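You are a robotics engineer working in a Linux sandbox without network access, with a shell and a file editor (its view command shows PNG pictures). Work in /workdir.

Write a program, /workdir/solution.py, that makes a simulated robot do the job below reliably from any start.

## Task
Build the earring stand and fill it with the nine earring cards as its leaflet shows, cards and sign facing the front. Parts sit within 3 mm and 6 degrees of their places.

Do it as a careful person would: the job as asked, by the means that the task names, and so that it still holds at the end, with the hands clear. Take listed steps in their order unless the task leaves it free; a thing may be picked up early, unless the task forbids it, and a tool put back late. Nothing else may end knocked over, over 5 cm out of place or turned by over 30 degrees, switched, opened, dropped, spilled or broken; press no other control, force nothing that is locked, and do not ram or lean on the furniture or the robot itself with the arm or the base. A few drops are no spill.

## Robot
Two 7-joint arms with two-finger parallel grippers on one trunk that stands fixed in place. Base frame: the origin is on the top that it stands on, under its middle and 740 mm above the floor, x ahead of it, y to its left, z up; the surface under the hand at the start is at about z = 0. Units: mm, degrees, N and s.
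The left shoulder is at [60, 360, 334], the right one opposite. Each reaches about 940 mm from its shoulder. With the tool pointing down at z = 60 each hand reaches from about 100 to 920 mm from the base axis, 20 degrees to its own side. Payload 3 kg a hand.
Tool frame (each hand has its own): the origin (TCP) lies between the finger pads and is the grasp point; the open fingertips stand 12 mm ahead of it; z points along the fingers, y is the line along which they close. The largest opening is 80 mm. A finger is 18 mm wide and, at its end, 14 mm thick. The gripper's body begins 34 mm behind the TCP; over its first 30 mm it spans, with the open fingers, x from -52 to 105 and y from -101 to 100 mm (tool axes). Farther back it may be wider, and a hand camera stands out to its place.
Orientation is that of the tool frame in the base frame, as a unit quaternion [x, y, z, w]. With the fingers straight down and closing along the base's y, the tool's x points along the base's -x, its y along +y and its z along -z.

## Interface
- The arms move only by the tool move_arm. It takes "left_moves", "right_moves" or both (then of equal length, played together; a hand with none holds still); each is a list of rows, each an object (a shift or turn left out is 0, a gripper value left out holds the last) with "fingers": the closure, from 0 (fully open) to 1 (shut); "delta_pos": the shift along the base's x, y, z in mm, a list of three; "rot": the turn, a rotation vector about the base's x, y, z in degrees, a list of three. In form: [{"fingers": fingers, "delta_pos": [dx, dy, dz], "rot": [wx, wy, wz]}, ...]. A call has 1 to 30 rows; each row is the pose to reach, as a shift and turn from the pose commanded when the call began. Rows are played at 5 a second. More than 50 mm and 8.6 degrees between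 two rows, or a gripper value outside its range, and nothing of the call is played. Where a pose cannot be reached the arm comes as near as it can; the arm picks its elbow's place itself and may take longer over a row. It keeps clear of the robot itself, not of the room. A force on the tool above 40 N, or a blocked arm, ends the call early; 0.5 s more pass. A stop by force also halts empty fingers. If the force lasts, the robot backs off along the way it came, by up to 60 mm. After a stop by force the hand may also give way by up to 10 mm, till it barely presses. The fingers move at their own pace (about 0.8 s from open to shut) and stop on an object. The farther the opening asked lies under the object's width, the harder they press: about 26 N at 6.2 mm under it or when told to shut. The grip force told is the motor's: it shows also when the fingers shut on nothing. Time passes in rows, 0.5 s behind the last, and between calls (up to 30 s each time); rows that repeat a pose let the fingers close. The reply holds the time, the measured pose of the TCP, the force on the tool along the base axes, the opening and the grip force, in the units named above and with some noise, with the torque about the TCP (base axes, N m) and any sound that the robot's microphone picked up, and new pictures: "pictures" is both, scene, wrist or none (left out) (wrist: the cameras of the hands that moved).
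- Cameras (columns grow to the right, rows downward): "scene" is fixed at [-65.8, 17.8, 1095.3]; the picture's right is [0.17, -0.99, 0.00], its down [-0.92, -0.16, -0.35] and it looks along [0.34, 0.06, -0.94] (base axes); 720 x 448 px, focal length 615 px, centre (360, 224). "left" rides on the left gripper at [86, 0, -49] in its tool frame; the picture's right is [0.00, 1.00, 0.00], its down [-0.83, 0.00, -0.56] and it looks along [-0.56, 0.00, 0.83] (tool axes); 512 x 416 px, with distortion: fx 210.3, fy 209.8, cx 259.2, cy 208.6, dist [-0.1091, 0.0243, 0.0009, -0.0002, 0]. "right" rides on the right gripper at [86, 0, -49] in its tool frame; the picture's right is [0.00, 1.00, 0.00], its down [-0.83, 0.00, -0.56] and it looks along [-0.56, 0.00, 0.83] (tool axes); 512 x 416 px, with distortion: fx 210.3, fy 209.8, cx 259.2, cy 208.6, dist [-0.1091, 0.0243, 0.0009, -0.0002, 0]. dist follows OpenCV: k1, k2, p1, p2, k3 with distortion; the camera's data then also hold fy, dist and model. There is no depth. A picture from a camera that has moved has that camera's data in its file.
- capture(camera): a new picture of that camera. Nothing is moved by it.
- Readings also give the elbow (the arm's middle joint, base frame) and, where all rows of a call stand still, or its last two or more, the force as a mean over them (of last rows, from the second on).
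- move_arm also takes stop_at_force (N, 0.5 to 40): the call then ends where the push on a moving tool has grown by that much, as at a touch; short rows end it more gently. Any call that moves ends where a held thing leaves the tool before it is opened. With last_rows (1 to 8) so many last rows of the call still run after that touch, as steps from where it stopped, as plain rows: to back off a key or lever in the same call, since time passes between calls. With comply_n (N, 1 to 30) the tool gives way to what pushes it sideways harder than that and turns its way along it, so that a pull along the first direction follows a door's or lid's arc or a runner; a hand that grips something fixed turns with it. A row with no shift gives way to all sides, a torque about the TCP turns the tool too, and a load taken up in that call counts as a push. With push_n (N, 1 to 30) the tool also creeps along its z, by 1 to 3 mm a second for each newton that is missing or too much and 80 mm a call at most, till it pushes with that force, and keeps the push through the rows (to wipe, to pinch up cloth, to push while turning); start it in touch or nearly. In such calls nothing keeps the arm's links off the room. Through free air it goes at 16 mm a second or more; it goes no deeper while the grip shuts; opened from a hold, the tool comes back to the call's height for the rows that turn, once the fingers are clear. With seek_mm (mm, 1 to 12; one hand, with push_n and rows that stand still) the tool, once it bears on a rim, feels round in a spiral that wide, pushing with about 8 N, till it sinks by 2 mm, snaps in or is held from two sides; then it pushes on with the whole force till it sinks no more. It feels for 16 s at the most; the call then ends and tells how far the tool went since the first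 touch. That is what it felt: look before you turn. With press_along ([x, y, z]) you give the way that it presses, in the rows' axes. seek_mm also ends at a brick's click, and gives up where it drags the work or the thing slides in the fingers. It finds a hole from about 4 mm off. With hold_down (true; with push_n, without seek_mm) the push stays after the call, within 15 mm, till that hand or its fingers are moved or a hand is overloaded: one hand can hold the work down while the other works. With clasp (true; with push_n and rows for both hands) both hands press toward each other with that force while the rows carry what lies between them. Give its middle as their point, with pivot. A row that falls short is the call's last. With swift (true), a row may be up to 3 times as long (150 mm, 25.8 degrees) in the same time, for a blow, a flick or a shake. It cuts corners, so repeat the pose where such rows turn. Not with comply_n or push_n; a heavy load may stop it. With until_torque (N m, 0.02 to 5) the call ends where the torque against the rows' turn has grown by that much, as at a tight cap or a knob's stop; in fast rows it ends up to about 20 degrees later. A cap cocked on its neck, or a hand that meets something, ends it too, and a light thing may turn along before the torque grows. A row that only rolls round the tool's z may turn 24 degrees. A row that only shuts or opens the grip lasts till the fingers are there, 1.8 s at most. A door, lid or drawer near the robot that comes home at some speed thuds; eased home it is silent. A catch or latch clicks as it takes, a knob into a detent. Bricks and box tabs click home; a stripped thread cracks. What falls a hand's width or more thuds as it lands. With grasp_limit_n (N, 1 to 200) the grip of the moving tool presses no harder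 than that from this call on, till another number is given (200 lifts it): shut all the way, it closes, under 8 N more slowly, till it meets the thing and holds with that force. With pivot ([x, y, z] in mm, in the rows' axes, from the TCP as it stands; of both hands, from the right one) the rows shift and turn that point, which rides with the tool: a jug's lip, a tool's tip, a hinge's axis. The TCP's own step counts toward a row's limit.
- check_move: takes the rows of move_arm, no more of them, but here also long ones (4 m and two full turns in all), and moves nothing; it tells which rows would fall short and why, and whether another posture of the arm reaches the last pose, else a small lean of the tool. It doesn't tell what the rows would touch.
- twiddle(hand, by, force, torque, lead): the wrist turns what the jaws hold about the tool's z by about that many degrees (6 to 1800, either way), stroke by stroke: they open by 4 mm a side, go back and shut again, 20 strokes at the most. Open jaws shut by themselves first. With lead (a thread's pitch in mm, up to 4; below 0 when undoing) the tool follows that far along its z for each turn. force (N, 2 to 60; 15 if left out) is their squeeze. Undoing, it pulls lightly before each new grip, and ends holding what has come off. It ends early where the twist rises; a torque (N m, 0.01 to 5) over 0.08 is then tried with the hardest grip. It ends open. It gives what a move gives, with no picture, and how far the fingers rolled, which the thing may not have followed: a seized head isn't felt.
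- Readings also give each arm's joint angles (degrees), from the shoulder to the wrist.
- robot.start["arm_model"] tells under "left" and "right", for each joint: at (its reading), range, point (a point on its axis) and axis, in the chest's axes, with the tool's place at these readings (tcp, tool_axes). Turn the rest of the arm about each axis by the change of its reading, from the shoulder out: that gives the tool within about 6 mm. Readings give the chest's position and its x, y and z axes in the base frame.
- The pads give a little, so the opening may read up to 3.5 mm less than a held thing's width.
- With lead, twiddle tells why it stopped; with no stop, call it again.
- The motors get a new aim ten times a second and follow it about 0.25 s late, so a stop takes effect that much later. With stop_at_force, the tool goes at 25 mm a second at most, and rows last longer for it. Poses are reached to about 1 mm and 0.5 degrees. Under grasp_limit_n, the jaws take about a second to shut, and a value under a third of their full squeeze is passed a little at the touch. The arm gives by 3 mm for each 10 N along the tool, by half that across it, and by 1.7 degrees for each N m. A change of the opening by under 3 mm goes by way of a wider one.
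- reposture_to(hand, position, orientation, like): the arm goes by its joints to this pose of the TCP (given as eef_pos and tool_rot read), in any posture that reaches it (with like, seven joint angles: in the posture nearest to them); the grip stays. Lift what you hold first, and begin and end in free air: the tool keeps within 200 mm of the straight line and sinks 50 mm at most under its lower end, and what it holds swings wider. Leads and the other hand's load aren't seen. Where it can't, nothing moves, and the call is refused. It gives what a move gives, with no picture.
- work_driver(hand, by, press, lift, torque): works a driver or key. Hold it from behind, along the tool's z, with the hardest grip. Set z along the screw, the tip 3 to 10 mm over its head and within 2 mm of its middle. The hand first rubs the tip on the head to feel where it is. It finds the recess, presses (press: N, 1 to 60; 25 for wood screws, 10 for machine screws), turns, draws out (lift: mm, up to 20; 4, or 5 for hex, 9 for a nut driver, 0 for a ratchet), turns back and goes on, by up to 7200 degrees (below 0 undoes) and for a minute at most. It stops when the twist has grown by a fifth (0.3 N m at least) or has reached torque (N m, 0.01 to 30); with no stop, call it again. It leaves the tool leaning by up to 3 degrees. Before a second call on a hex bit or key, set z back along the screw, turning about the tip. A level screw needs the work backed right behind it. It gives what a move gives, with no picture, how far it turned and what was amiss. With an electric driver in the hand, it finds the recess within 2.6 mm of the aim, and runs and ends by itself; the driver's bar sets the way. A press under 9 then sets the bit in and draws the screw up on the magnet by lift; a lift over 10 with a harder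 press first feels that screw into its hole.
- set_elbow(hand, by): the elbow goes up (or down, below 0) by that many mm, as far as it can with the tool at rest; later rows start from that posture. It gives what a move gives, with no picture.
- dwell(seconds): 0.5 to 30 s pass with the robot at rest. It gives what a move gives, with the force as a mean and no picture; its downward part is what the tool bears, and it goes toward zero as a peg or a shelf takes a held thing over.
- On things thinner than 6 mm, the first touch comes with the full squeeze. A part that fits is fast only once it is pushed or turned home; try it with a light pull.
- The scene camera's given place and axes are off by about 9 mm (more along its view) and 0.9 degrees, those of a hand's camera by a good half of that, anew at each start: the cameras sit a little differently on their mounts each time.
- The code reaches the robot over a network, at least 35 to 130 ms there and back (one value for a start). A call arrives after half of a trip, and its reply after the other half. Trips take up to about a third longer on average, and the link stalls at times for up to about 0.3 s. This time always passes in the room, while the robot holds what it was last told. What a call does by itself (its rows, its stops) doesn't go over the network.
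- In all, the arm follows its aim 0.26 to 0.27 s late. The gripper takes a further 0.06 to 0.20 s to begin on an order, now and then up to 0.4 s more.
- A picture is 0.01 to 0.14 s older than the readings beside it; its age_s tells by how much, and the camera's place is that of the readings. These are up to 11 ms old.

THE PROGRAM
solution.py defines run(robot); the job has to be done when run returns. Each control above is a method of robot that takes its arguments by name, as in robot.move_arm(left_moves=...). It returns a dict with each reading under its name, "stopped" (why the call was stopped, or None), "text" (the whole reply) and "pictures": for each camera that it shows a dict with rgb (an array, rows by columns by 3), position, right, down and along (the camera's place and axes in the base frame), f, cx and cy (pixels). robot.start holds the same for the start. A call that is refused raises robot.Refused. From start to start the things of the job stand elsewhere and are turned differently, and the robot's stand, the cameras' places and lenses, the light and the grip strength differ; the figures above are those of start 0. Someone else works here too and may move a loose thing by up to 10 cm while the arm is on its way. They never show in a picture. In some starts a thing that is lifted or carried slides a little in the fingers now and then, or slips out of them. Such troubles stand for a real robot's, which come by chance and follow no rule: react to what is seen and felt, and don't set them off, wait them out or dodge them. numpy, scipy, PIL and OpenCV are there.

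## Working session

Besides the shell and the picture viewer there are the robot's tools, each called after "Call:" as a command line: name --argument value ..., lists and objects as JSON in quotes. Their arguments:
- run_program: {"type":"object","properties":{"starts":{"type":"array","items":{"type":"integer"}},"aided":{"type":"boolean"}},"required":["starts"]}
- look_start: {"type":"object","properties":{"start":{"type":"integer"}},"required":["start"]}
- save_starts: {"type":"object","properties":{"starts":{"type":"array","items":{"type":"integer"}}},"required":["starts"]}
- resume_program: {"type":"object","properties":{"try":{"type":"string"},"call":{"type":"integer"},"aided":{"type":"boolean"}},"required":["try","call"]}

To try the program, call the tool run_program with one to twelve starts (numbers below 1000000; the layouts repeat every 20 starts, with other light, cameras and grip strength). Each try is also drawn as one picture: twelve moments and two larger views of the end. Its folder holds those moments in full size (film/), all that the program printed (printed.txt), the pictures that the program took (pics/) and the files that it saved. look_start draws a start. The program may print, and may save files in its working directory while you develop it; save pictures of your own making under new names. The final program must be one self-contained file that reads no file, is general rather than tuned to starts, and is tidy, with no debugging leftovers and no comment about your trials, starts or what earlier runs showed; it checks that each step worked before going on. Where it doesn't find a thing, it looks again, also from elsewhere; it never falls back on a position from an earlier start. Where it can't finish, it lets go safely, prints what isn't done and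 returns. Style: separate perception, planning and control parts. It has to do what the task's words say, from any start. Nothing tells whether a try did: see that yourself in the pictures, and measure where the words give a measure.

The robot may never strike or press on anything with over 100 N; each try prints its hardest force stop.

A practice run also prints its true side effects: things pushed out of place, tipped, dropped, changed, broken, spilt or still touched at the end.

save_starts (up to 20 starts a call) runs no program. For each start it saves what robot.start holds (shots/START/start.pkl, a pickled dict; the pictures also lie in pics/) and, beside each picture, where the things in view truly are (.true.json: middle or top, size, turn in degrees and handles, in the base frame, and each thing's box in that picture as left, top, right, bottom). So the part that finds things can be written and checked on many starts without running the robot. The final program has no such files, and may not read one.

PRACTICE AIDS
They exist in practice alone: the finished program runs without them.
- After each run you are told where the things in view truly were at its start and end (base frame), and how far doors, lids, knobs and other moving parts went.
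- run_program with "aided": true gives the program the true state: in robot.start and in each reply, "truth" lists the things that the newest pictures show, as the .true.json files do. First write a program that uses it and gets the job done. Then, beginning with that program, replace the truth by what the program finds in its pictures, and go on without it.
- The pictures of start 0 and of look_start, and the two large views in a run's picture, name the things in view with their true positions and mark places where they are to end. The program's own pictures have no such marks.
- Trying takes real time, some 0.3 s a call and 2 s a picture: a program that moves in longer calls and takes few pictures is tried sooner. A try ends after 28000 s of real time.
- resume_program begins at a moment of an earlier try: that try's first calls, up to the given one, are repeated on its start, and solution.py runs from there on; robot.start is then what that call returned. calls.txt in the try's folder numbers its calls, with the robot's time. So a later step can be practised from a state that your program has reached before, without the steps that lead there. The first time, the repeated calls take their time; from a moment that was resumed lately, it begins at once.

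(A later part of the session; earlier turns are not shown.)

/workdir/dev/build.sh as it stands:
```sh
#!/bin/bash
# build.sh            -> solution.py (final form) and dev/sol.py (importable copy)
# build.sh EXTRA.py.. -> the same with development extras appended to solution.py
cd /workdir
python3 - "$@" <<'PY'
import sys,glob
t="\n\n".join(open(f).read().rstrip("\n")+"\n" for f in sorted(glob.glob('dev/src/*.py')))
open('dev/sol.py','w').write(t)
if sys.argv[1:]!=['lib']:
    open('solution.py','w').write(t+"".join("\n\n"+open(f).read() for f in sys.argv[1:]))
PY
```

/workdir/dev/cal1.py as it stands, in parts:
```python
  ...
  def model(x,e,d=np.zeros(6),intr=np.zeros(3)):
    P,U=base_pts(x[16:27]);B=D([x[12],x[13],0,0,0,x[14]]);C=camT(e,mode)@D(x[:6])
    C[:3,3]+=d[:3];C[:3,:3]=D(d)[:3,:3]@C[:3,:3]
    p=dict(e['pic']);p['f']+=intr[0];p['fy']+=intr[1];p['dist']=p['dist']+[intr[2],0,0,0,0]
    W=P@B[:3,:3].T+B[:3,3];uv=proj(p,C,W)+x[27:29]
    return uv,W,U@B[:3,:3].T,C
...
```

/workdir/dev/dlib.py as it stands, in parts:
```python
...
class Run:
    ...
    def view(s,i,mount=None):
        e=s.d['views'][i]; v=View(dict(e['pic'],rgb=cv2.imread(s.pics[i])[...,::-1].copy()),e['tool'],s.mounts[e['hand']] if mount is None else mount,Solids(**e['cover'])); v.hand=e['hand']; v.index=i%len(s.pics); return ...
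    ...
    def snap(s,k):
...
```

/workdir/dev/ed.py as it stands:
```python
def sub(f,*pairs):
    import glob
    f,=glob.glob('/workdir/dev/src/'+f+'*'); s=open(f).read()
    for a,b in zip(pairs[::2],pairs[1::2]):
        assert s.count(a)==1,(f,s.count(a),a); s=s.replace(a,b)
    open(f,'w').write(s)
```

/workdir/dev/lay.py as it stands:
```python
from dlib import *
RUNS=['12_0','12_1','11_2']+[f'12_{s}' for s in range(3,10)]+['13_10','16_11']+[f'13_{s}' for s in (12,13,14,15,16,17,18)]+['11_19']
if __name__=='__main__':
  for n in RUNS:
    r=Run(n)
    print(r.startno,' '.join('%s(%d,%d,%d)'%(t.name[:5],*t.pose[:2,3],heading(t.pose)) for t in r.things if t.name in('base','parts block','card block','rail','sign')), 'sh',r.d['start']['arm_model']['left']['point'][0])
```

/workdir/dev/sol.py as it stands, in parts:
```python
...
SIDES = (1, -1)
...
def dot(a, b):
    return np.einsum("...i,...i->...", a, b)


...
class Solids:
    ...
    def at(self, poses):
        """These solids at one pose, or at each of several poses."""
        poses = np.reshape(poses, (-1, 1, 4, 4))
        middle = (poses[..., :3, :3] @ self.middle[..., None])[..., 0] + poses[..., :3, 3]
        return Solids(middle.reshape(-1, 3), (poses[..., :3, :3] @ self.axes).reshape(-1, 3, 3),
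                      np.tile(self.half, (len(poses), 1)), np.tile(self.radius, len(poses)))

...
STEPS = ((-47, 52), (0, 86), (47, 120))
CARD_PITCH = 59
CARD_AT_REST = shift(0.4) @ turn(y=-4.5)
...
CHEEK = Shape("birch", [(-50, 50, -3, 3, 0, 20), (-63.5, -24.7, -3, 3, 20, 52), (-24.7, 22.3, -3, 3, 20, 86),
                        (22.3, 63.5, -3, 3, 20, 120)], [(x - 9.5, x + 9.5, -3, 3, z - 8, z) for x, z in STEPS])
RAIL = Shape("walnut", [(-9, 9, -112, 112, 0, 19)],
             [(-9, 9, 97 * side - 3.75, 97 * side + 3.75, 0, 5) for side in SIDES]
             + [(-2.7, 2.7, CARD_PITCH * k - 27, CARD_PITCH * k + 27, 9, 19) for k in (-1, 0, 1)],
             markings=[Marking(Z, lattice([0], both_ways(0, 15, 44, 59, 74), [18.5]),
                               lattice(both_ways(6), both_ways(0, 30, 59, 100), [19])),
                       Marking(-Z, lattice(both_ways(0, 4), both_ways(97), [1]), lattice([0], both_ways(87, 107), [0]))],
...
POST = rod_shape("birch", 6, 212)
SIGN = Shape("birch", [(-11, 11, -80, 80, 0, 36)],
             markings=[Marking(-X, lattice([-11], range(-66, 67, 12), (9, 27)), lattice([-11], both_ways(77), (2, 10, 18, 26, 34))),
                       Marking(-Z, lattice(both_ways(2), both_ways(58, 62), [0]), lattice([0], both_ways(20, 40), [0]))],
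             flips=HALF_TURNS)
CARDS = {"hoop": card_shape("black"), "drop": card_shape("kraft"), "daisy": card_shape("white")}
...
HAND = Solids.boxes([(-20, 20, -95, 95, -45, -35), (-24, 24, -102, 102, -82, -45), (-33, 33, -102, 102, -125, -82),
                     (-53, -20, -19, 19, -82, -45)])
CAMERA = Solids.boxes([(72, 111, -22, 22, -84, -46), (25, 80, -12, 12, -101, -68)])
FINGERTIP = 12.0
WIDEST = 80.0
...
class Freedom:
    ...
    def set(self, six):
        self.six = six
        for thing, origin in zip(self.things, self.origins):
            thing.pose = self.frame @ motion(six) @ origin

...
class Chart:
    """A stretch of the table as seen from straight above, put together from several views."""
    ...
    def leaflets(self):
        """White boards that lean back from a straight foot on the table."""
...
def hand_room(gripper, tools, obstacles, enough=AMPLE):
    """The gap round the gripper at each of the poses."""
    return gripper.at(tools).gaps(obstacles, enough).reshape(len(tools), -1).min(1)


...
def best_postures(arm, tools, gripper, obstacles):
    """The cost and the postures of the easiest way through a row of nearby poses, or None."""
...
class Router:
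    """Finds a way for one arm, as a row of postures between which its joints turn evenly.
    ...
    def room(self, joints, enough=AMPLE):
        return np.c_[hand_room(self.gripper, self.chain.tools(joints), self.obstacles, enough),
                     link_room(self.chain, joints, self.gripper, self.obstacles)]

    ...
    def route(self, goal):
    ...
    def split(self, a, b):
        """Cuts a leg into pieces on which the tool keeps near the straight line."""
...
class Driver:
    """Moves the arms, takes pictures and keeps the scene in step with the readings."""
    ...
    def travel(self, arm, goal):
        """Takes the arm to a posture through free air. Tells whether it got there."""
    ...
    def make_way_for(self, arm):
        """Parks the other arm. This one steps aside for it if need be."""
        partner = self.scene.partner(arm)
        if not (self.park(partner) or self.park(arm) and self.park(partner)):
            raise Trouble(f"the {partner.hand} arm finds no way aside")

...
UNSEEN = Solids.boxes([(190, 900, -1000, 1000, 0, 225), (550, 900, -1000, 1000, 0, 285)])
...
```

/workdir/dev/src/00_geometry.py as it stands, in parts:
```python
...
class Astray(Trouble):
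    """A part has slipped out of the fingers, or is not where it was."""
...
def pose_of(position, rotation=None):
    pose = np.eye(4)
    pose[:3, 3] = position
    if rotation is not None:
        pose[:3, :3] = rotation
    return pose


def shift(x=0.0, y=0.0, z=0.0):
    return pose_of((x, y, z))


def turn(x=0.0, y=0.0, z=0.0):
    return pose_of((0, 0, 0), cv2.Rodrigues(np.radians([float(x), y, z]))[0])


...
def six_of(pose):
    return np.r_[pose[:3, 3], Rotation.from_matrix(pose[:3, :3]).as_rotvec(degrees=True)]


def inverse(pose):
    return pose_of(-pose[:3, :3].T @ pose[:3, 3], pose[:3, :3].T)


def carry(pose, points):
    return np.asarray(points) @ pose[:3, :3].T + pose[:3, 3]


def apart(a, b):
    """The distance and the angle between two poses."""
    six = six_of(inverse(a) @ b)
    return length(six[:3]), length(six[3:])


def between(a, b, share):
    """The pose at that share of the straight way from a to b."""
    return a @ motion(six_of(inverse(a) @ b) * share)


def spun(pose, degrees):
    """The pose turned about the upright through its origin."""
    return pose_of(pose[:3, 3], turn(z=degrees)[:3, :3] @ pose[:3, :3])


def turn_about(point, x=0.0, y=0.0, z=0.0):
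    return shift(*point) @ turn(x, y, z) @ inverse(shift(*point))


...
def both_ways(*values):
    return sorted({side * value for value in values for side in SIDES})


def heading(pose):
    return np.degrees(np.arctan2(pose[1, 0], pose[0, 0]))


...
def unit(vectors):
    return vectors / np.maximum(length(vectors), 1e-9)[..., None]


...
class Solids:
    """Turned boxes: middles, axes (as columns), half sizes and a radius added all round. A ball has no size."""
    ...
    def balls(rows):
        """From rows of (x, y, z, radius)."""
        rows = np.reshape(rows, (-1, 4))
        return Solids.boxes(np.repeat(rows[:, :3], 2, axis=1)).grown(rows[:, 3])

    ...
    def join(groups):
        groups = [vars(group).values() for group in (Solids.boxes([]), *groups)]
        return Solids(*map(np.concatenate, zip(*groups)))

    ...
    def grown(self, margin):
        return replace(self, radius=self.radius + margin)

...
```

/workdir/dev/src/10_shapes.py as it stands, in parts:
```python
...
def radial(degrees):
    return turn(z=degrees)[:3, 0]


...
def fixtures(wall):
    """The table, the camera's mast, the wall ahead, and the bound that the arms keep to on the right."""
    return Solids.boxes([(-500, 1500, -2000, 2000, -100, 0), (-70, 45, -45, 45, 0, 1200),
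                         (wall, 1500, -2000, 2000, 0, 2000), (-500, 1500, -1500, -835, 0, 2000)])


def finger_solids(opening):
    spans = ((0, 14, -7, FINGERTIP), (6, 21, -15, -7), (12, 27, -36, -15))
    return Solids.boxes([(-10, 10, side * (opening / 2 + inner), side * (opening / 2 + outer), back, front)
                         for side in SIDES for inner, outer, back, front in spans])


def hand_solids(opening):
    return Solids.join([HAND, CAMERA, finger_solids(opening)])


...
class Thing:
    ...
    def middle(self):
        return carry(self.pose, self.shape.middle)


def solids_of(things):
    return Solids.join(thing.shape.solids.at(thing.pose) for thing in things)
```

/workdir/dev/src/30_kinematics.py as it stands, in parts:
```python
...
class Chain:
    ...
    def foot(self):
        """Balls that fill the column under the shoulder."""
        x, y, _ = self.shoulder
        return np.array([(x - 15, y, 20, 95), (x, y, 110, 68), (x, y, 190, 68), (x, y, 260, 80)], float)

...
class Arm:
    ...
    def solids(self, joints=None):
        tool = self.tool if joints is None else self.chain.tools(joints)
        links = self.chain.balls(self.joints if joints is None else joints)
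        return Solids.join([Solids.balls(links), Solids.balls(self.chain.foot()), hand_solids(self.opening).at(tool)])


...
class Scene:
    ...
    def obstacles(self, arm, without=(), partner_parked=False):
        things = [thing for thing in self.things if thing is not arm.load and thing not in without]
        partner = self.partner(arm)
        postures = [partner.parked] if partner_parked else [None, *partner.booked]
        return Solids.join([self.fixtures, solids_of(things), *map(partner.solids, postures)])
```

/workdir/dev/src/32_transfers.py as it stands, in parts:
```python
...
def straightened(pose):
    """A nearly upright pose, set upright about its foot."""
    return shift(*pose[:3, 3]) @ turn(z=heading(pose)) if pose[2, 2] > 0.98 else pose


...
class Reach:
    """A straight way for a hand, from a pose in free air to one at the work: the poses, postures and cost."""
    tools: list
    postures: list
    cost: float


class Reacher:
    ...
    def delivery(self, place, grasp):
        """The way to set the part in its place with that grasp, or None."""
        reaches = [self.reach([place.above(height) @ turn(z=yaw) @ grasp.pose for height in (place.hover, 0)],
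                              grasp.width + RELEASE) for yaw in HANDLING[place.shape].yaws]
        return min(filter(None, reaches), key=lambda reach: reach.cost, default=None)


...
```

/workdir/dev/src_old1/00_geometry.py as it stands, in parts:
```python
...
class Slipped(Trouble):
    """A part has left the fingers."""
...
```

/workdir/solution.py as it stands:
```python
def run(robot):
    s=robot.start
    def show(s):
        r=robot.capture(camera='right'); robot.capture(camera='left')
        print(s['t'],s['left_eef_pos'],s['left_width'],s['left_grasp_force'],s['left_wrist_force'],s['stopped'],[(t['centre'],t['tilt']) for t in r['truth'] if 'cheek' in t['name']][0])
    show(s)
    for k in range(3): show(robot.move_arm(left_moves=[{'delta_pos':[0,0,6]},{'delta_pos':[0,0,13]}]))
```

```bash
cd /workdir; dev/py - <<'E'
from ed import sub
sub('30','''TOOL_LENGTH = 207.0
''','''TOOL_LENGTH = 207.0
# The arms keep out of postures that reach round the mast, lean far back or bend the hand back onto the forearm.
WORKING_RANGE = np.array([(-115, 115), (-75, 180), (-130, 130), (0, 180), (-125, 125), (-10, 180), (-360, 360)], float)
''','''        self.low, self.high = np.array(model["range"], float).T
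''','''        self.low, self.high = np.clip(np.transpose(model["range"]), *WORKING_RANGE.T)
''','''        room[:, 3] = np.minimum(2 * (self.high[3] - joints[:, 3]), (joints[:, 3] - 35) / 2)
        return (4 * np.sum(np.maximum(1 - room / 20, 0) ** 2, axis=1) + (np.minimum(joints[:, 1] + 55, 0) / 10) ** 2
''','''        room[:, 3] = np.minimum(room[:, 3], (joints[:, 3] - 35) / 4)
        return (4 * np.sum(np.maximum(1 - room / (20, 20, 20, 10, 20, 12, 20), 0) ** 2, axis=1)
''','''    and `booked` are the postures that it is about to take, which the other arm leaves room for."""''',
'''    `trail` are its last postures, and `booked` its next ones, which the other arm leaves room for."""''',
'''    booked: tuple = ()
''','''    trail: tuple = ()
    booked: tuple = ()
''','''    def solids(self, joints=None):
        tool = self.tool if joints is None else self.chain.tools(joints)
        links = self.chain.balls(self.joints if joints is None else joints)
        return Solids.join([Solids.balls(links), Solids.balls(self.chain.foot()), hand_solids(self.opening).at(tool)])
''','''    def solids(self, joints=None, margin=0.0):
        """The arm as it stands or in a given posture, with a margin round its links."""
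        tool = self.tool if joints is None else self.chain.tools(joints)
        links = np.r_[self.chain.foot(), self.chain.balls(self.joints if joints is None else joints)[0]]
        return Solids.join([Solids.balls(links).grown(margin), hand_solids(self.opening).at(tool)])
''','''    def obstacles(self, arm, without=(), partner_parked=False):
        things = [thing for thing in self.things if thing is not arm.load and thing not in without]
        partner = self.partner(arm)
        postures = [partner.parked] if partner_parked else [None, *partner.booked]
        return Solids.join([self.fixtures, solids_of(things), *map(partner.solids, postures)])''',
'''    def obstacles(self, arm, without=(), partner_postures=None):
        things = [thing for thing in self.things if thing is not arm.load and thing not in without]
        partner = self.partner(arm)
        postures = partner_postures or [None, *partner.booked]
        return Solids.join([self.fixtures, solids_of(things), *(partner.solids(joints, 22.0) for joints in postures)])''')
sub('10','(-70, 45, -45, 45, 0, 1200)','(-80, 55, -55, 55, 0, 1200)')
sub('31','''def cheapest_first(rough_costs, work_out):
    """Yields (cost, result) in rising order. work_out(index) gives (extra cost, result) or None, and is put off."""
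    ready = []
    for index in np.argsort(rough_costs)[:np.isfinite(rough_costs).sum()]:
        while ready and ready[0][0] <= rough_costs[index] + 0.5:
            yield heapq.heappop(ready)[::2]
        found = work_out(index)
        if found:
            heapq.heappush(ready, (rough_costs[index] + found[0], index, found[1]))
''','''def cost_of(option):
    return option[0]


def cheapest_first(options, work_out):
    """Takes (rough cost, option) in rising order and yields (cost, result) in rising order.
    work_out(option) gives (further cost, result) or None, and is put off as long as can be."""
    ready = []
    for index, (rough, option) in enumerate(options):
        while ready and ready[0][0] <= rough + 0.5:
            yield heapq.heappop(ready)[::2]
        found = work_out(option)
        if found:
            heapq.heappush(ready, (rough + found[0], index, found[1]))
''','''        self.chain, self.start, self.barred = arm.chain, arm.joints, barred
''','''        self.chain, self.start, self.trail, self.barred = arm.chain, arm.joints, arm.trail, barred
''','''none, those above and beside its ends, any near it."""''','''none, those round its ends, recent ones, any near it."""''',
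'''        for spread in (12, 25, 40):
''','''        yield [joints for joints in self.trail if self.room(joints).min() > 3]
        for spread in (12, 25, 40):
''','''    tools, costs = [], []
''','''    options = []
''','''        tools += list(eye @ to_tool)
        costs += [cost + extra for extra in rolls.values()]

    def work_out(index):
        if hand_room(gripper, tools[index][None], obstacles)[0] > 18:
            found = best_postures(arm, [tools[index]], gripper, obstacles)
            return found and (found[0], found[1][0])
        return None

    return cheapest_first(np.array(costs), work_out)''','''        options += [(cost + extra, tool) for extra, tool in zip(rolls.values(), eye @ to_tool)]

    def work_out(tool):
        found = hand_room(gripper, [tool], obstacles)[0] > 18 and best_postures(arm, [tool], gripper, obstacles)
        return found and (found[0], found[1][0])

    return cheapest_first(sorted(options, key=cost_of), work_out)''')
E
git -C /workdir status >/dev/null 2>&1 || echo nogit
rm dev/src/32_transfers.py
cat > dev/src/32_grasps.py <<'E'
TILTS = both_ways(0, 8, 16, 25, 35, 45, 60)
FEW_TILTS = both_ways(0, 25, 50)


@dataclass(eq=False)
class Grasp:
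    """The tool's pose in a part's frame, the part's width between the fingers, and the opening to come with.
    With `rock` the hand comes leaning to one finger's side, and the closing fingers rock the part on its edge."""
    pose: np.ndarray
    width: float
    opening: float
    cost: float
    rock: float = 0.0


def pinches(along, across, width, points, tilts=FEW_TILTS, spare=20.0):
    """Yields grasps that come along one axis and close across another, at points (x, y, z, cost)."""
    for (*point, cost), side, tilt in itertools.product(points, SIDES, tilts):
        pose = pose_of(point, np.c_[np.cross(side * across, along), side * across, along]) @ turn(y=tilt)
        yield Grasp(pose, width, min(width + spare, WIDEST), cost + (tilt / 40) ** 2)


def spread_out(x, offsets, z, cost=0.0):
    return [(x, y, z, cost + abs(y) / 25) for y in both_ways(*offsets)]


def cheek_grasps():
    yield from pinches(-Z, Y, 6, [(32, 0, 105, 0), (47, 0, 101, 0.7), (-14, 0, 74, 0.5), (-52, 0, 36, 2)], TILTS)
    yield from pinches(-X, Y, 6, [(51, 0, 100, 1), (51, 0, 65, 0), (51, 0, 32, 1)])
    yield from pinches(X, Y, 6, [(-51, 0, 32, 1)])
    yield from pinches(Z, Y, 6, [(-35, 0, 12, 1), (35, 0, 12, 1)])
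    for side, (y, tilts, cost) in itertools.product(SIDES, ((1, both_ways(0, 25), 1), (FINGERTIP - 4, both_ways(0, 10), 3))):
        yield from pinches(-side * Y, X, 41.2, [(43, side * y, 101, cost)], tilts)
        yield from pinches(-side * Y, Z, 52, [(-38, side * y, 26, cost + 1)], tilts)


def rail_grasps():
    yield from pinches(-Z, X, 18, spread_out(0, (0, 20, 40, 60, 74), 17.5), both_ways(0, 8, 16, 25), 14)
    yield from pinches(Z, X, 18, spread_out(0, (0, 40, 70), 1.5), both_ways(0, 20), 14)
    for side in SIDES:
        yield from pinches(-side * X, Z, 19, spread_out(8 * side, (0, 30, 70), 9.5), both_ways(0, 20), 14)


def post_grasps():
    for yaw in range(0, 180, 30):
        yield from pinches(-Z, radial(yaw), 12, [(0, 0, 196, 0)], both_ways(0, 12, 25, 45), 18)
        for side in SIDES:
            out = side * radial(yaw + 90)
            points = [(*(5 * out + z * Z), cost) for z, cost in ((194, 3), (106, 1), (50, 2))]
            yield from pinches(-out, radial(yaw), 12, points, both_ways(0, 20), 18)


def sign_grasps():
    yield from pinches(-Z, X, 22, spread_out(0, (0, 20, 40), 27), TILTS, 18)
    for grasp, rock in itertools.product(pinches(-Z, X, 22, spread_out(0, (0, 20, 40), 27), [0], 18), both_ways(7, 14, 20)):
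        yield replace(grasp, rock=rock, opening=grasp.opening + abs(rock), cost=grasp.cost + abs(rock) / 5)
    yield from pinches(Z, X, 22, spread_out(0, (0, 40), 9))
    for side in SIDES:
        yield from pinches(-side * Y, X, 22, [(0, 68 * side, 18, 2)])
        yield from pinches(-side * X, Z, 36, spread_out(5 * side, (0, 40), 18))


def card_grasps():
    yield from pinches(-Z, X, 1.5, spread_out(0, (0, 13), 62) + spread_out(0, (0, 13), 67, 0.8), TILTS)
    yield from pinches(Z, X, 1.5, spread_out(0, (0, 13), 2, 0.5))
    for side in SIDES:
        yield from pinches(-side * Y, X, 1.5, [(0, 21 * side, 60, 1), (0, 21 * side, 8, 1)])
        for x, cost in ((2, 2), (FINGERTIP - 2, 4)):
            yield from pinches(-side * X, Y, 50, [(side * x, 0, z, cost) for z in (14, 33)], [0], 16)
            yield from pinches(-side * X, Z, 66, [(side * x, 0, 33, cost + 1)], [0])


def fitting(shape, grasps):
    """Those grasps at which nothing but the finger pads meets the part."""
    return [grasp for grasp in grasps
            if hand_room(Solids.join([HAND, CAMERA]), [grasp.pose], shape.solids)[0] > 4
            and (shape is POST or hand_room(finger_solids(grasp.width + 1), [grasp.pose], shape.solids)[0] > 0)]


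@dataclass
class Handling:
    """How a kind of part is gripped and set in place."""
    grasps: list
    yaws: tuple        # turns about its upright that leave it the same
    depth: float       # from the first touch down to its seat
    push: float        # the force in N at which a descent stops
    sight: tuple       # azimuth to either side, dip and distance for the other hand's camera


HANDLING = {
    CHEEK: Handling(fitting(CHEEK, cheek_grasps()), (0,), 20, 9.0, (75, 30, 170)),
    RAIL: Handling(fitting(RAIL, rail_grasps()), (0, 180), 13, 5.0, (55, 30, 230)),
    POST: Handling(fitting(POST, post_grasps()), tuple(range(0, 360, 30)), 20, 7.0, (100, 30, 190)),
    SIGN: Handling(fitting(SIGN, sign_grasps()), (0,), 20, 6.0, (50, 10, 190)),
    **dict.fromkeys(CARDS.values(), Handling(fitting(CARDS["hoop"], card_grasps()), (0,), 10, 3.5, (30, 25, 140))),
}


def backed_off(tool, distance):
    return tool @ shift(z=-distance)


@functools.cache
def sharing(shape, grasp):
    """The grasps with which the other hand can come and hold a part that is held with this one."""
    grasps = [other for other in HANDLING[shape].grasps if not other.rock]
    hand = hand_solids(grasp.opening).at([grasp.pose, backed_off(grasp.pose, 30)])
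    free = []
    for opening in {other.opening for other in grasps}:
        alike = [other for other in grasps if other.opening == opening]
        for distance in (0, 30):
            tools = [backed_off(other.pose, distance) for other in alike]
            alike = tools and list(itertools.compress(alike, hand_room(hand_solids(opening), tools, hand, 8) > 7))
        free += alike
    return free
E
cat > dev/src/33_places.py <<'E'
HOVER = 20.0
LEAFLET_ROWS = (("hoop", "drop", "hoop"), ("daisy", "hoop", "daisy"), ("drop", "daisy", "drop"))
# From the top row down: how far the cards lean forward in the slot and above it, so that the hand misses the rows behind.
CARD_LEANS = ((2.0, 0.0), (4.0, -3.0), (7.0, 7.0))
SIGN_HEIGHT = 198.0


@dataclass(eq=False)
class Place:
    """A place for a part: for which shape, its pose in the base's frame, and the places that bear it."""
    name: str
    shape: Shape
    base: Thing
    local: np.ndarray
    bearers: tuple = ()
    leans: tuple = (0.0, 0.0)
    part: Thing = None

    @property
    def hover(self):
        return HANDLING[self.shape].depth + HOVER

    def turn_of(self, part):
        """Of the turns that leave the part the same, the one that brings it nearest to the place's pose."""
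        turns = [turn(z=yaw) for yaw in HANDLING[self.shape].yaws]
        return min(turns, key=lambda turned: apart(part.pose @ turned, self.base.pose @ self.local)[1])

    def sitting(self):
        return self.part.pose @ self.turn_of(self.part)

    def seat(self):
        """Where the part's foot belongs, given how its bearers sit."""
        pose = self.base.pose @ self.local
        if self.bearers:
            tops = [carry(bearer.sitting(), bearer.shape.high * Z) - carry(self.base.pose @ bearer.local, bearer.shape.high * Z)
                    for bearer in self.bearers]
            pose[:2, 3] += np.mean(tops, axis=0)[:2]
        return pose

    def at_rest(self):
        return self.seat() @ CARD_AT_REST if self.shape in CARDS.values() else self.seat()

    def is_filled(self):
        """Whether a part sits here, as nearly as the task asks."""
        return bool(self.part) and np.all(np.less(apart(self.sitting(), self.at_rest()), (3, 6)))

    def height_of(self, part):
        return (inverse(self.seat()) @ part.pose)[2, 3]

    def above(self, height):
        """The part's pose on its way down, at a height above the seat."""
        return self.seat() @ turn(y=-np.interp(height, (0, self.hover), self.leans)) @ shift(z=height)

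    def way_in(self):
        """The part's poses from just above the first touch to a little under its seat.
        A card goes in with one corner first, and that corner is led to the slot's end."""
        depth = HANDLING[self.shape].depth
        if self.shape not in CARDS.values():
            return [self.above(depth + 4), self.above(-1.5)]
        tipped = turn_about(self.shape.low * Y, x=6)
        return [self.above(depth + 4) @ shift(y=3) @ tipped, self.above(depth - 3.5) @ shift(y=3) @ tipped,
                self.above(depth - 3.5) @ shift(y=-1.2) @ tipped, self.above(depth - 4) @ shift(y=-0.8), self.above(-1.5)]


def leaflet_places(base):
    """The places in the order of the leaflet's steps."""
    words = {1: "left", 0: "middle", -1: "right"}
    cheeks = [Place(f"{words[side]} cheek", CHEEK, base, shift(-8.3, 97 * side, 6)) for side in SIDES]
    rails = [Place(f"{level} rail", RAIL, base, shift(x - 8.2, 0, z - 7), tuple(cheeks))
             for level, (x, z) in zip(("bottom", "middle", "top"), STEPS)]
    cards = [Place(f"{words[side]} card on the {rail.name}", CARDS[kind], base,
                   rail.local @ shift(0, CARD_PITCH * side, 9), (rail,), leans)
             for rail, kinds, leans in zip(rails[::-1], LEAFLET_ROWS, CARD_LEANS) for side, kind in zip(words, kinds)]
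    posts = [Place(f"{words[side]} post", POST, base, shift(70, 60 * side, 6)) for side in SIDES]
    return cheeks + rails + cards + posts + [Place("sign", SIGN, base, shift(70, 0, SIGN_HEIGHT), tuple(posts))]
E
cat > dev/src/34_transfers.py <<'E'
RELEASE = 12.0
HANDOVER_COST = 7.0


def straightened(pose):
    """A nearly upright pose, set upright about its foot."""
    return shift(*pose[:3, 3]) @ turn(z=heading(pose)) if pose[2, 2] > 0.99 else pose


def gripping_pose(part, grasp):
    tool = straightened(part.pose) @ grasp.pose
    return tool @ turn_about((0, np.sign(grasp.rock) * grasp.width / 2, tool[2, 3]), x=grasp.rock)


def raised(tool, distance):
    """The tool moved as nearly upward as it can go with a part between its open fingers."""
    across = tool[:3, 1]
    return shift(*(distance * unit(Z - across * across[2] - 0.02 * tool[:3, 2]))) @ tool


@dataclass
class Reach:
    """A straight way for a hand, from a pose in free air to one at the work: the poses, postures and cost."""
    tools: list
    postures: list
    cost: float


class Reacher:
    """Judges straight ways for one arm that handles a part. The other arm is parked, or in the given postures."""

    def __init__(self, scene, arm, part, partner_postures=None):
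        cards = [thing for thing in scene.things if thing.shape in CARDS.values() and thing is not part]
        firm = scene.obstacles(arm, [part, *cards], partner_postures or [scene.partner(arm).parked])
        self.arm, self.part, self.deliveries = arm, part, {}
        # A card in a slot rocks out of the way.
        self.obstacles = Solids.join([firm, solids_of(cards).grown(-3)])

    def reach(self, way, opening, tips=0.0):
        """The Reach along that way, or None. The fingers may meet something with their last `tips` mm."""
        hand = hand_solids(opening, FINGERTIP - tips)
        gaps = hand.at([*way, between(*way, 0.5)]).gaps(self.obstacles, 15).reshape(3, -1).min(0)
        body, fingers = gaps[:-6].min(), gaps[-6:].min()
        found = body > 2 and fingers > 1.5 and best_postures(self.arm, way, hand, self.obstacles)
        tightness = 3 * (1 - body / 15) ** 2 + 3 * max(1 - fingers / 5, 0) ** 2
        return Reach(way, found[1], tightness + found[0]) if found else None

    def fetch(self, grasp):
        """The way to take the part with that grasp, or None. A part that lies flat is taken with the tips on the ground."""
        tool = gripping_pose(self.part, grasp)
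        tips = 4.5 if abs(self.part.pose[2, 2]) < 0.5 else 0.0
        if tool[2, 2] > 0.1 or grasp.rock and self.part.pose[2, 3] > 3:
            return None
        reaches = [self.reach([raised(tool, lift), tool], grasp.opening, tips) for lift in (60, 36)]
        return min(filter(None, reaches), key=lambda reach: reach.cost + (reach is reaches[1]), default=None)

    def delivery(self, place, grasp):
        """The way to set the part in its place with that grasp, or None."""
        poses = [turn(z=yaw) @ grasp.pose for yaw in HANDLING[place.shape].yaws]
        key = place, min(tuple(pose.round(2).ravel()) for pose in poses)
        if key not in self.deliveries:
            reaches = [self.reach([place.above(place.hover) @ pose, place.above(0) @ pose], grasp.width + RELEASE)
                       for pose in poses if abs(pose[2, 1]) < 0.1]
            self.deliveries[key] = min(filter(None, reaches), key=lambda reach: reach.cost, default=None)
        return self.deliveries[key]


def meeting_poses(giver, held, taken):
    """(Cost, pose) for the poses of a part between the arms at which each hand comes from its own side."""
    wrists = [carry(grasp.pose, -150 * Z) for grasp in (held, taken)]
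    level = pose_of((0, 0, 0), Rotation.align_vectors([giver.side * Y], [wrists[0] - wrists[1]])[0].as_matrix())
    level = level @ shift(*-(held.pose + taken.pose)[:3, 3] / 2)
    poses = []
    for x, z, yaw, roll in itertools.product((330, 420, 510), (230, 310, 400), both_ways(0, 25), range(0, 360, 30)):
        pose = shift(x, 0, z) @ turn(z=yaw) @ turn(y=roll) @ level
        pointing = (pose @ (held.pose + taken.pose))[:3, 2] / 2
        poses.append((z / 150 + abs(yaw) / 50 - 2 * dot(pointing, unit(X - Z)), pose))
    return sorted(poses, key=cost_of)[:120]


class Relay:
    """Plans how a part gets to its place: in the hand that takes it up, or passed from hand to hand.
    A hold is an arm with a grasp; `shunned` are the holds that have failed."""

    def __init__(self, scene, part, place, shunned=()):
        self.scene, self.part, self.place, self.shunned = scene, part, place, shunned
        self.reachers = {arm: Reacher(scene, arm, part) for arm in scene.arms.values()}

    def holds(self):
        """Yields (cost still to come, hold) for the holds from which the part can get to its place, the cheapest first."""
        queue, order, done = [], itertools.count(), set(self.shunned)

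        def put(cost, stage, *hold):
            if hold not in done or stage == "passed on":
                heapq.heappush(queue, (cost, next(order), stage, hold))

        for arm, grasp in itertools.product(self.reachers, HANDLING[self.part.shape].grasps):
            put(grasp.cost, "untried", arm, grasp)
        while queue:
            cost, _, stage, (arm, grasp) = heapq.heappop(queue)
            if stage == "untried":
                reach = self.reachers[arm].delivery(self.place, grasp)
                if reach:
                    put(cost + reach.cost, "good", arm, grasp)
            elif stage == "passed on":
                for other in sharing(self.part.shape, grasp):
                    put(cost + other.cost, "good", self.scene.partner(arm), other)
            elif (arm, grasp) not in done:
                done.add((arm, grasp))
                yield cost, (arm, grasp)
                put(cost + HANDOVER_COST, "passed on", arm, grasp)

    def fetches(self):
        """Yields (cost, (part, arm, grasp, reach)) for the ways to take the part up."""
        def work_out(hold):
            reach = self.reachers[hold[0]].fetch(hold[1])
            return reach and (reach.cost, (self.part, *hold, reach))

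        return cheapest_first(self.holds(), work_out)

    def delivery(self, arm):
        return None if (arm, arm.grasp) in self.shunned else self.reachers[arm].delivery(self.place, arm.held)

    def meeting(self, giver, grasp):
        """(Cost, (grasp, the giver's reach, the taker's reach)) for handing the part over to that grasp, or None."""
        def work_out(pose):
            given, taken = ([backed_off(pose @ g.pose, 55), pose @ g.pose] for g in (giver.held, grasp))
            reacher = self.reachers[giver]
            give = (hand_room(giver.gripper(), given, reacher.obstacles).min() > 25
                    and reacher.reach(given, giver.grasp.opening))
            take = give and Reacher(self.scene, self.scene.partner(giver), self.part, give.postures[1:]).reach(taken, grasp.opening)
            return take and (give.cost + take.cost, (grasp, give, take))

        return next(cheapest_first(meeting_poses(giver, giver.held, grasp), work_out), None)

    def handovers(self, giver):
        """Yields (grasp, the giver's reach, the taker's reach) for the handovers that bring the part on."""
        free = sharing(self.part.shape, giver.held)
        meetings = (self.meeting(giver, grasp) for _, (arm, grasp) in self.holds() if arm is not giver and grasp in free)
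        return (meeting[1] for meeting in itertools.islice(meetings, 25) if meeting)
E
dev/py - <<'E'
from ed import sub
sub('10','''def finger_solids(opening):
    spans = ((0, 14, -7, FINGERTIP),''','''def finger_solids(opening, tip=FINGERTIP):
    spans = ((0, 14, -7, tip),''','''def hand_solids(opening):
    return Solids.join([HAND, CAMERA, finger_solids(opening)])''','''def hand_solids(opening, tip=FINGERTIP):
    return Solids.join([HAND, CAMERA, finger_solids(opening, tip)])''')
sub('30','''    def gripper(self):''','''    @property
    def held(self):
        """The grasp as the load now lies in it."""
        return replace(self.grasp, pose=inverse(self.grip))

    def gripper(self):''')
E
cat > dev/t4.py <<'E'
from dlib import *
from lay import RUNS
class R: pass
def load(n):
    r=Run(n); rb=R(); rb.start=r.d['start']; d=Driver(rb); sc=d.scene; sc.fixtures=fixtures(690 if n=='16_11' else 739)
    T=r.things if n!='16_11' else r.snap(0)[0].things
    sc.things=[t for t in T if t.name!='leaflet']+Chart([r.view(i) for i in range(4)]).leaflets(); base=sc.things[0]
    if abs(heading(base.pose))>90: base.pose=spun(base.pose,180)
    if r.startno in(1,9,15,16):
        s=[t for t in sc.things if t.shape is SIGN][0]; s.pose=s.pose@turn(z=180)
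    park(sc); return sc,base
def setj(a,j):
    a.joints=j; a.tool=a.chain.tools(j)[0]
    if a.load: a.load.pose=a.tool@a.grip
def park(sc):
    for a in sc.arms.values(): a.load=None; setj(a,a.parked)
def go(sc,a,j):
    w=Router(sc,a).route(j); a.trail=(a.joints,*(w or ())); setj(a,j); return '' if w else '!'
def gs(g): return '%.0f'%np.degrees(np.arccos(np.clip(-g.pose[2,2],-1,1)))+('R%d'%g.rock if g.rock else '')
def simulate(sc,parts,p):
    x=next(heapq.merge(*(Relay(sc,t,p).fetches() for t in parts),key=cost_of),None)
    if not x: return 'NONE',parts[0]
    cost,(t,arm,g,f)=x; s='%s%.0f/%s'%(arm.hand[0],cost,gs(g)); arm.opening=g.opening; s+=go(sc,arm,f.postures[0])
    arm.load,arm.grasp,arm.grip,arm.opening=t,g,inverse(g.pose),g.width; setj(arm,f.postures[0])
    for _ in range(5):
        rl=Relay(sc,t,p); d=rl.delivery(arm)
        if d and d.cost<9: break
        h=next(rl.handovers(arm),None)
        if not h:
            if not d: s+='>NOMEET'
            break
        g,give,take=h; o=sc.partner(arm); o.opening=g.opening; s+='>'+go(sc,arm,give.postures[1])+go(sc,o,take.postures[0])+gs(g)+'(%.0f,%d)'%(give.cost+take.cost,t.middle[2])
        arm.load=None; setj(arm,give.postures[0]); o.load,o.grasp,o.grip,o.opening=t,g,inverse(g.pose),g.width; setj(o,take.postures[1]); s+=go(sc,arm,arm.parked); arm=o
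    if d: s+=go(sc,arm,d.postures[0])
    park(sc); return s,t
if __name__=='__main__':
  for n in ([RUNS[int(k)] for k in sys.argv[1:]] or RUNS):
    sc,base=load(n); out=[];t0=time.time()
    for p in leaflet_places(base):
        s,t=simulate(sc,[t for t in sc.things if t.shape is p.shape and t.carrier is not base],p); out.append(s)
        t.pose=p.at_rest(); t.carrier=base; p.part=t
    print(n,' '.join(out),round(time.time()-t0),flush=True)
E
dev/build.sh lib; time dev/py -c "
from dlib import *
print([len(h.grasps) for h in HANDLING.values()])"; timeout 550 dev/py dev/t4.py 0 2
```

```text
nogit
[153, 202, 284, 202, 150, 150, 150]
12_0 r5/8 l2/16 r1/0 l3/0 r3/8!! r1/0 r1/0 r2/0 r4/8 r4/0 r5/16 r4/0 NONE r7/16 l1/0 r1/12 l1/8 23
11_2 l18/90>90(1,396)>8(1,387) r13/0!>!90(2,353) NONE l4/25 l3/25 l2/0 l2/25 l3/25 l4/25 NONE l27/0>180(4,229)>90(2,391)>16(2,206) l4/45 NONE NONE l1/12 l1/12 l1/0 21
real	0m1.323s
user	0m1.034s
sys	0m0.100s
```

```bash
cd /workdir; cat > dev/t9.py <<'E'
from t4 import *
def why(sc,parts,p):
    for t in parts:
        G=HANDLING[t.shape].grasps; H={h for _,h in Relay(sc,t,p).holds()}
        for arm in sc.arms.values():
            q=Reacher(sc,arm,t); F=[g for g in G if q.fetch(g)]; D=[g for g in G if q.delivery(p,g)]
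            f=lambda L:sorted({(int(g.pose[1,3]),int(g.pose[2,3]),int(gs(g).split('R')[0])) for g in L})[:8]
            print('   ',p.name,t.pose[:2,3].round(),arm.hand[0],'fetch',len(F),f(F) if len(F)<20 else '','deliver',len(D),f(D) if len(D)<20 else '','holds',sum(h[0] is arm for h in H))
if __name__=='__main__':
  for n in [RUNS[int(k)] for k in sys.argv[1:]]:
    sc,base=load(n); print(n)
    for p in leaflet_places(base):
        parts=[t for t in sc.things if t.shape is p.shape and t.carrier is not base]
        s,t=simulate(sc,parts,p)
        if 'NO' in s or '!' in s: print(s); why(sc,parts,p)
        t.pose=p.at_rest(); t.carrier=base; p.part=t
E
dev/py dev/t9.py 0 2
```

```text
12_0
r3/8!!
    top rail [369.  80.] l fetch 112  deliver 116  holds 202
    top rail [369.  80.] r fetch 117  deliver 116  holds 202
NONE
    middle card on the bottom rail [235. 367.] l fetch 0 [] deliver 30  holds 150
    middle card on the bottom rail [235. 367.] r fetch 0 [] deliver 32  holds 150
11_2
r13/0!>!90(2,353)
    right cheek [322. 333.] l fetch 36  deliver 30  holds 153
    right cheek [322. 333.] r fetch 18 [(0, 101, 0), (0, 101, 8), (0, 101, 16), (0, 101, 25), (0, 105, 0), (0, 105, 8), (0, 105, 16), (0, 105, 25)] deliver 14 [(0, 101, 0), (0, 101, 8), (0, 101, 16), (0, 101, 25), (0, 105, 8), (0, 105, 16), (0, 105, 25)] holds 153
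NONE
    bottom rail [607. 182.] l fetch 78  deliver 0 [] holds 0
    bottom rail [607. 182.] r fetch 77  deliver 0 [] holds 0
    bottom rail [317.  16.] l fetch 111  deliver 0 [] holds 0
    bottom rail [317.  16.] r fetch 112  deliver 0 [] holds 0
    bottom rail [370. 156.] l fetch 19 [(0, 17, 25), (20, 17, 25), (40, 17, 16), (40, 17, 25), (60, 17, 8), (60, 17, 16), (60, 17, 25), (74, 17, 8)] deliver 0 [] holds 0
    bottom rail [370. 156.] r fetch 56  deliver 0 [] holds 0
NONE
    middle card on the middle rail [242. 644.] l fetch 44  deliver 0 [] holds 0
    middle card on the middle rail [242. 644.] r fetch 0 [] deliver 0 [] holds 0
NONE
    middle card on the bottom rail [257. 769.] l fetch 70  deliver 0 [] holds 0
    middle card on the bottom rail [257. 769.] r fetch 0 [] deliver 0 [] holds 0
NONE
    right card on the bottom rail [271. 712.] l fetch 72  deliver 0 [] holds 0
    right card on the bottom rail [271. 712.] r fetch 0 [] deliver 0 [] holds 0
```

```bash
cd /workdir; dev/py dev/gaps.py | head -12; grep -h "would meet" runs/017_start3/dbg.txt runs/017_start26/dbg.txt runs/017_start17/dbg.txt | cut -c1-250 | head -5; grep -rl check_move runs/*/solution.py; tail -25 runs/019_start19/solution.py; head -c 1500 runs/019_start19/printed.txt
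```

```text
17_3 12 [ 58.  35.  16. 107. -15.  32.   5.] [243. 278. 108.] h2~Ofoot3:20 h2~Ofoot2:28 w~Osh:31 l-35~Osh:33
17_3 13 [ 54.  36.  20. 107. -20.  32.   8.] [243. 278. 108.] h2~Ofoot3:20 h2~Ofoot2:27 l-35~Osh:32 l20~Osh:36
17_4 14 [ 64.  29.  10. 118. -26.  18.  31.] [222. 262. 121.] h2~Ofoot3:10 h1~Ofoot2:20 h2~Osh:21 l20~Osh:24
17_4 15 [  56.   30.   18.  118.  -34.   19. -143.] [225. 260. 122.] h2~Ofoot3:14 h2~Osh:22 h1~Ofoot2:23 l20~Osh:28
17_17 14 [ 31.  51.  53.  97. -45.  64.  36.] [235. 255. 116.] h2~Ofoot3:19 l-35~Osh:25 l20~Osh:28 w~Osh:30
17_17 15 [ 17.  34.  52.  95. -35.  70.  36.] [417. 187. 259.] h2~Osh:159 el~mast:173 w~Osh:183 sh~mast:187
17_17 16 [ 30.  41.  46.  95. -30.  55.  25.] [307. 277. 187.] h2~Osh:44 w~Osh:74 h1~Ofoot3:79 l65~Osh:95
17_17 21 [  44.   62.   41.   80.  -57.   42. -144.] [263. 382.  79.] h2~Ofoot2:16 l-35~Osh:22 h2~Ofoot1:29 h2~Ofoot3:29
17_17 23 [ 24.  31.  48.  85. -43.  57.  27.] [450. 276. 377.] el~mast:145 h2~Osh:175 f140~mast:183 l-35~Ow:187
17_17 24 [ 32.  62.  58.  88. -64.  57.  41.] [260. 335. 112.] h2~Ofoot3:12 h2~Ofoot2:21 l-35~Osh:23 w~Osh:26
17_17 25 [ 30.  65.  62.  87. -66.  60.  40.] [250. 338. 120.] h2~Ofoot3:4 h2~Ofoot2:14 w~Osh:21 l-35~Osh:22
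[ 342.35 -150.9   184.51] f140~up80:38 f70~up80:64 f140~up160:71 f70~sh:73
TEXT 222 move_arm left hand out of reach, approached as far as the arm can: row 6 (row 6: the arm would meet the robot's body; short by 7.0 mm and 0.0 degrees)
TEXT 330 move_arm right hand out of reach, approached as far as the arm can: row 3 (row 3: the arm would meet the robot's body; short by 7.0 mm and 0.0 degrees)
TEXT 346 move_arm right hand out of reach, approached as far as the arm can: row 3 (row 3: the arm would meet the robot's body; short by 6.0 mm and 0.0 degrees)
TEXT 362 move_arm right hand out of reach, approached as far as the arm can: row 3 (row 3: the arm would meet the robot's body; short by 6.0 mm and 0.0 degrees)
TEXT 217 move_arm left hand out of reach, approached as far as the arm can: row 6 (row 6: the arm would meet the robot's body; short by 6.0 mm and 0.0 degrees)
runs/008_start0/solution.py
    if (m[0] is not None and m[0]<.3): sign.pose=sign.pose@turn(z=180)
    for p in s.places:
        if any(b.part is None for b in p.bearers): continue
        held=None
        try: s.fill(p)
        except Slipped as e:
            part=e.part; P('SLIP at',part.pose[:3,3]); s.scene.things.remove(part)
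            for a in s.scene.arms.values(): a.booked=()
            for a in s.scene.arms.values(): s.driver.make_way_for(a)
            for a in s.scene.arms.values(): s.driver.set_fingers(a,80)
            for v in itertools.islice(s.survey.from_above(part.middle),4): P('SLIPVIEW',v.index,[(t['centre'],t['tilt']) for t in DBG['truth'][-1][1] if part.name.split()[0] in t['name']])
        except Trouble as e:
            if any(a.load for a in s.scene.arms.values()): break
    for p in s.places:
        if p.part: P('FINAL',p.name,six_of(inverse(s.base.pose@p.local)@p.sitting()))
Builder.run=brun


_rp=Driver.reposture
def rp(s,arm,j):
    r=_rp(s,arm,j)
    if s.robot.n>=73: raise SystemError('enough')
    return r
Driver.reposture=rp
wrap(Router,'route',lambda r,s,g: r is not None and P('  ROUTE',np.round([s.start]+r).tolist(),'snap',snap('route')))
CRASH SystemError('enough')
```

```bash
cd /workdir; dev/py - <<'E'
from ed import sub
sub('40','raise Slipped(part)','raise Astray(part, "slipped out of the fingers")')
E
cat > dev/x_probe.py <<'E'
import re,pickle
def run(robot):
    d=Driver(robot); sc=d.scene; sc.fixtures=Solids.join([fixtures(735),UNSEEN]); L,R=sc.arms['left'],sc.arms['right']; out=[]
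    DOWN=turn(y=180)
    def probe(arm,poses,tag):
        rows=[dict(delta_pos=(p-arm.aim)[:3,3].tolist(),rot=six_of(p@inverse(arm.aim))[3:].tolist()) for p in poses]
        try: t=robot.check_move(**{arm.hand+'_moves':rows})['text']
        except robot.Refused as e: t='REFUSED '+str(e)
        out.append(dict(tag=tag,hand=arm.hand,poses=poses,text=t,joints={h:a.joints for h,a in sc.arms.items()}))
    def goto(arm,T):
        f=best_postures(arm,[T],arm.gripper(),sc.obstacles(arm)); return f and d.travel(arm,f[1][0])
    d.make_way_for(R)
    for yaw in (90,-90,60,120,150,-150):
        if not goto(R,shift(400,200,330)@turn(z=yaw-20)@DOWN): continue
        for az in (0,-30,-60):
            for z in ((20,50,70,100,130,170,220) if yaw==90 else (70,110)):
                probe(R,[shift(60,360,z)@turn(z=az)@shift(r)@turn(z=yaw)@DOWN for r in [340]+list(range(260,146,-4))],('A',yaw,az,z))
    d.make_way_for(L)
    for tilt in (25,45,70,-25,-45,-70):
      for yaw in (90,-90):
        T=turn(x=-tilt)@turn(z=yaw)@DOWN
        if not goto(L,shift(400,360,360)@T): continue
        for dy in (0,40,80):
            for z in (70,110):
                probe(L,[shift(x,360+dy*np.sign(tilt),z)@T for x in [400]+list(range(300,157,-5))],('C',tilt,yaw,dy,z))
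    pickle.dump(out,open('probe.pkl','wb'))
E
dev/build.sh dev/x_probe.py
```

```text
(no output)
```

Call:
run_program --starts '[0]' --aided true

```text
start 0: the program ran to its end; ended at 87 s after 145 calls; force stops 0; side effects: none; picture: runs/022_start0/film.png
truly, at the start (base frame, mm): stepped cheek middle [282.0, -97.0, 66.0], turned -85.0 degrees; sign post middle [381.0, -88.0, 112.0], turned -85.0 degrees; stepped cheek middle [285.0, -141.0, 66.0], turned -85.0 degrees; sign post middle [385.0, -132.0, 112.0], turned -85.0 degrees; slotted rail middle [346.0, -209.0, 10.0], turned -1.0 degrees; slotted rail middle [391.0, -254.0, 10.0], turned 2.0 degrees; slotted rail middle [287.0, -339.0, 10.0], turned 11.0 degrees; earring sign middle [428.0, 361.0, 18.0], turned -107.0 degrees; pink drop earring card middle [235.0, 308.0, 38.0], turned -87.0 degrees; daisy earring card middle [231.0, 367.0, 38.0], turned -87.0 degrees; pink drop earring card middle [280.0, 311.0, 38.0], turned -87.0 degrees; daisy earring card middle [276.0, 370.0, 38.0], turned -87.0 degrees; yellow hoop earring card middle [238.0, 249.0, 38.0], turned -87.0 degrees; daisy earring card middle [321.0, 372.0, 38.0], turned -87.0 degrees; yellow hoop earring card middle [283.0, 252.0, 38.0], turned -87.0 degrees; pink drop earring card middle [324.0, 313.0, 38.0], turned -87.0 degrees
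truly, at the end (base frame, mm): stepped cheek middle [282.0, -97.0, 66.0], turned -85.0 degrees; sign post middle [381.0, -88.0, 112.0], turned -85.0 degrees; stepped cheek middle [285.0, -141.0, 66.0], turned -85.0 degrees; sign post middle [385.0, -132.0, 112.0], turned -85.0 degrees; slotted rail middle [346.0, -209.0, 10.0], turned -1.0 degrees; slotted rail middle [391.0, -254.0, 10.0], turned 2.0 degrees; slotted rail middle [287.0, -339.0, 10.0], turned 11.0 degrees; earring sign middle [428.0, 361.0, 18.0], turned -107.0 degrees; pink drop earring card middle [235.0, 308.0, 38.0], turned -87.0 degrees; daisy earring card middle [231.0, 367.0, 38.0], turned -87.0 degrees; pink drop earring card middle [280.0, 311.0, 38.0], turned -87.0 degrees; daisy earring card middle [276.0, 370.0, 38.0], turned -87.0 degrees; yellow hoop earring card middle [238.0, 249.0, 38.0], turned -87.0 degrees; daisy earring card middle [321.0, 372.0, 38.0], turned -87.0 degrees; yellow hoop earring card middle [283.0, 252.0, 38.0], turned -87.0 degrees; pink drop earring card middle [324.0, 313.0, 38.0], turned -87.0 degrees
```

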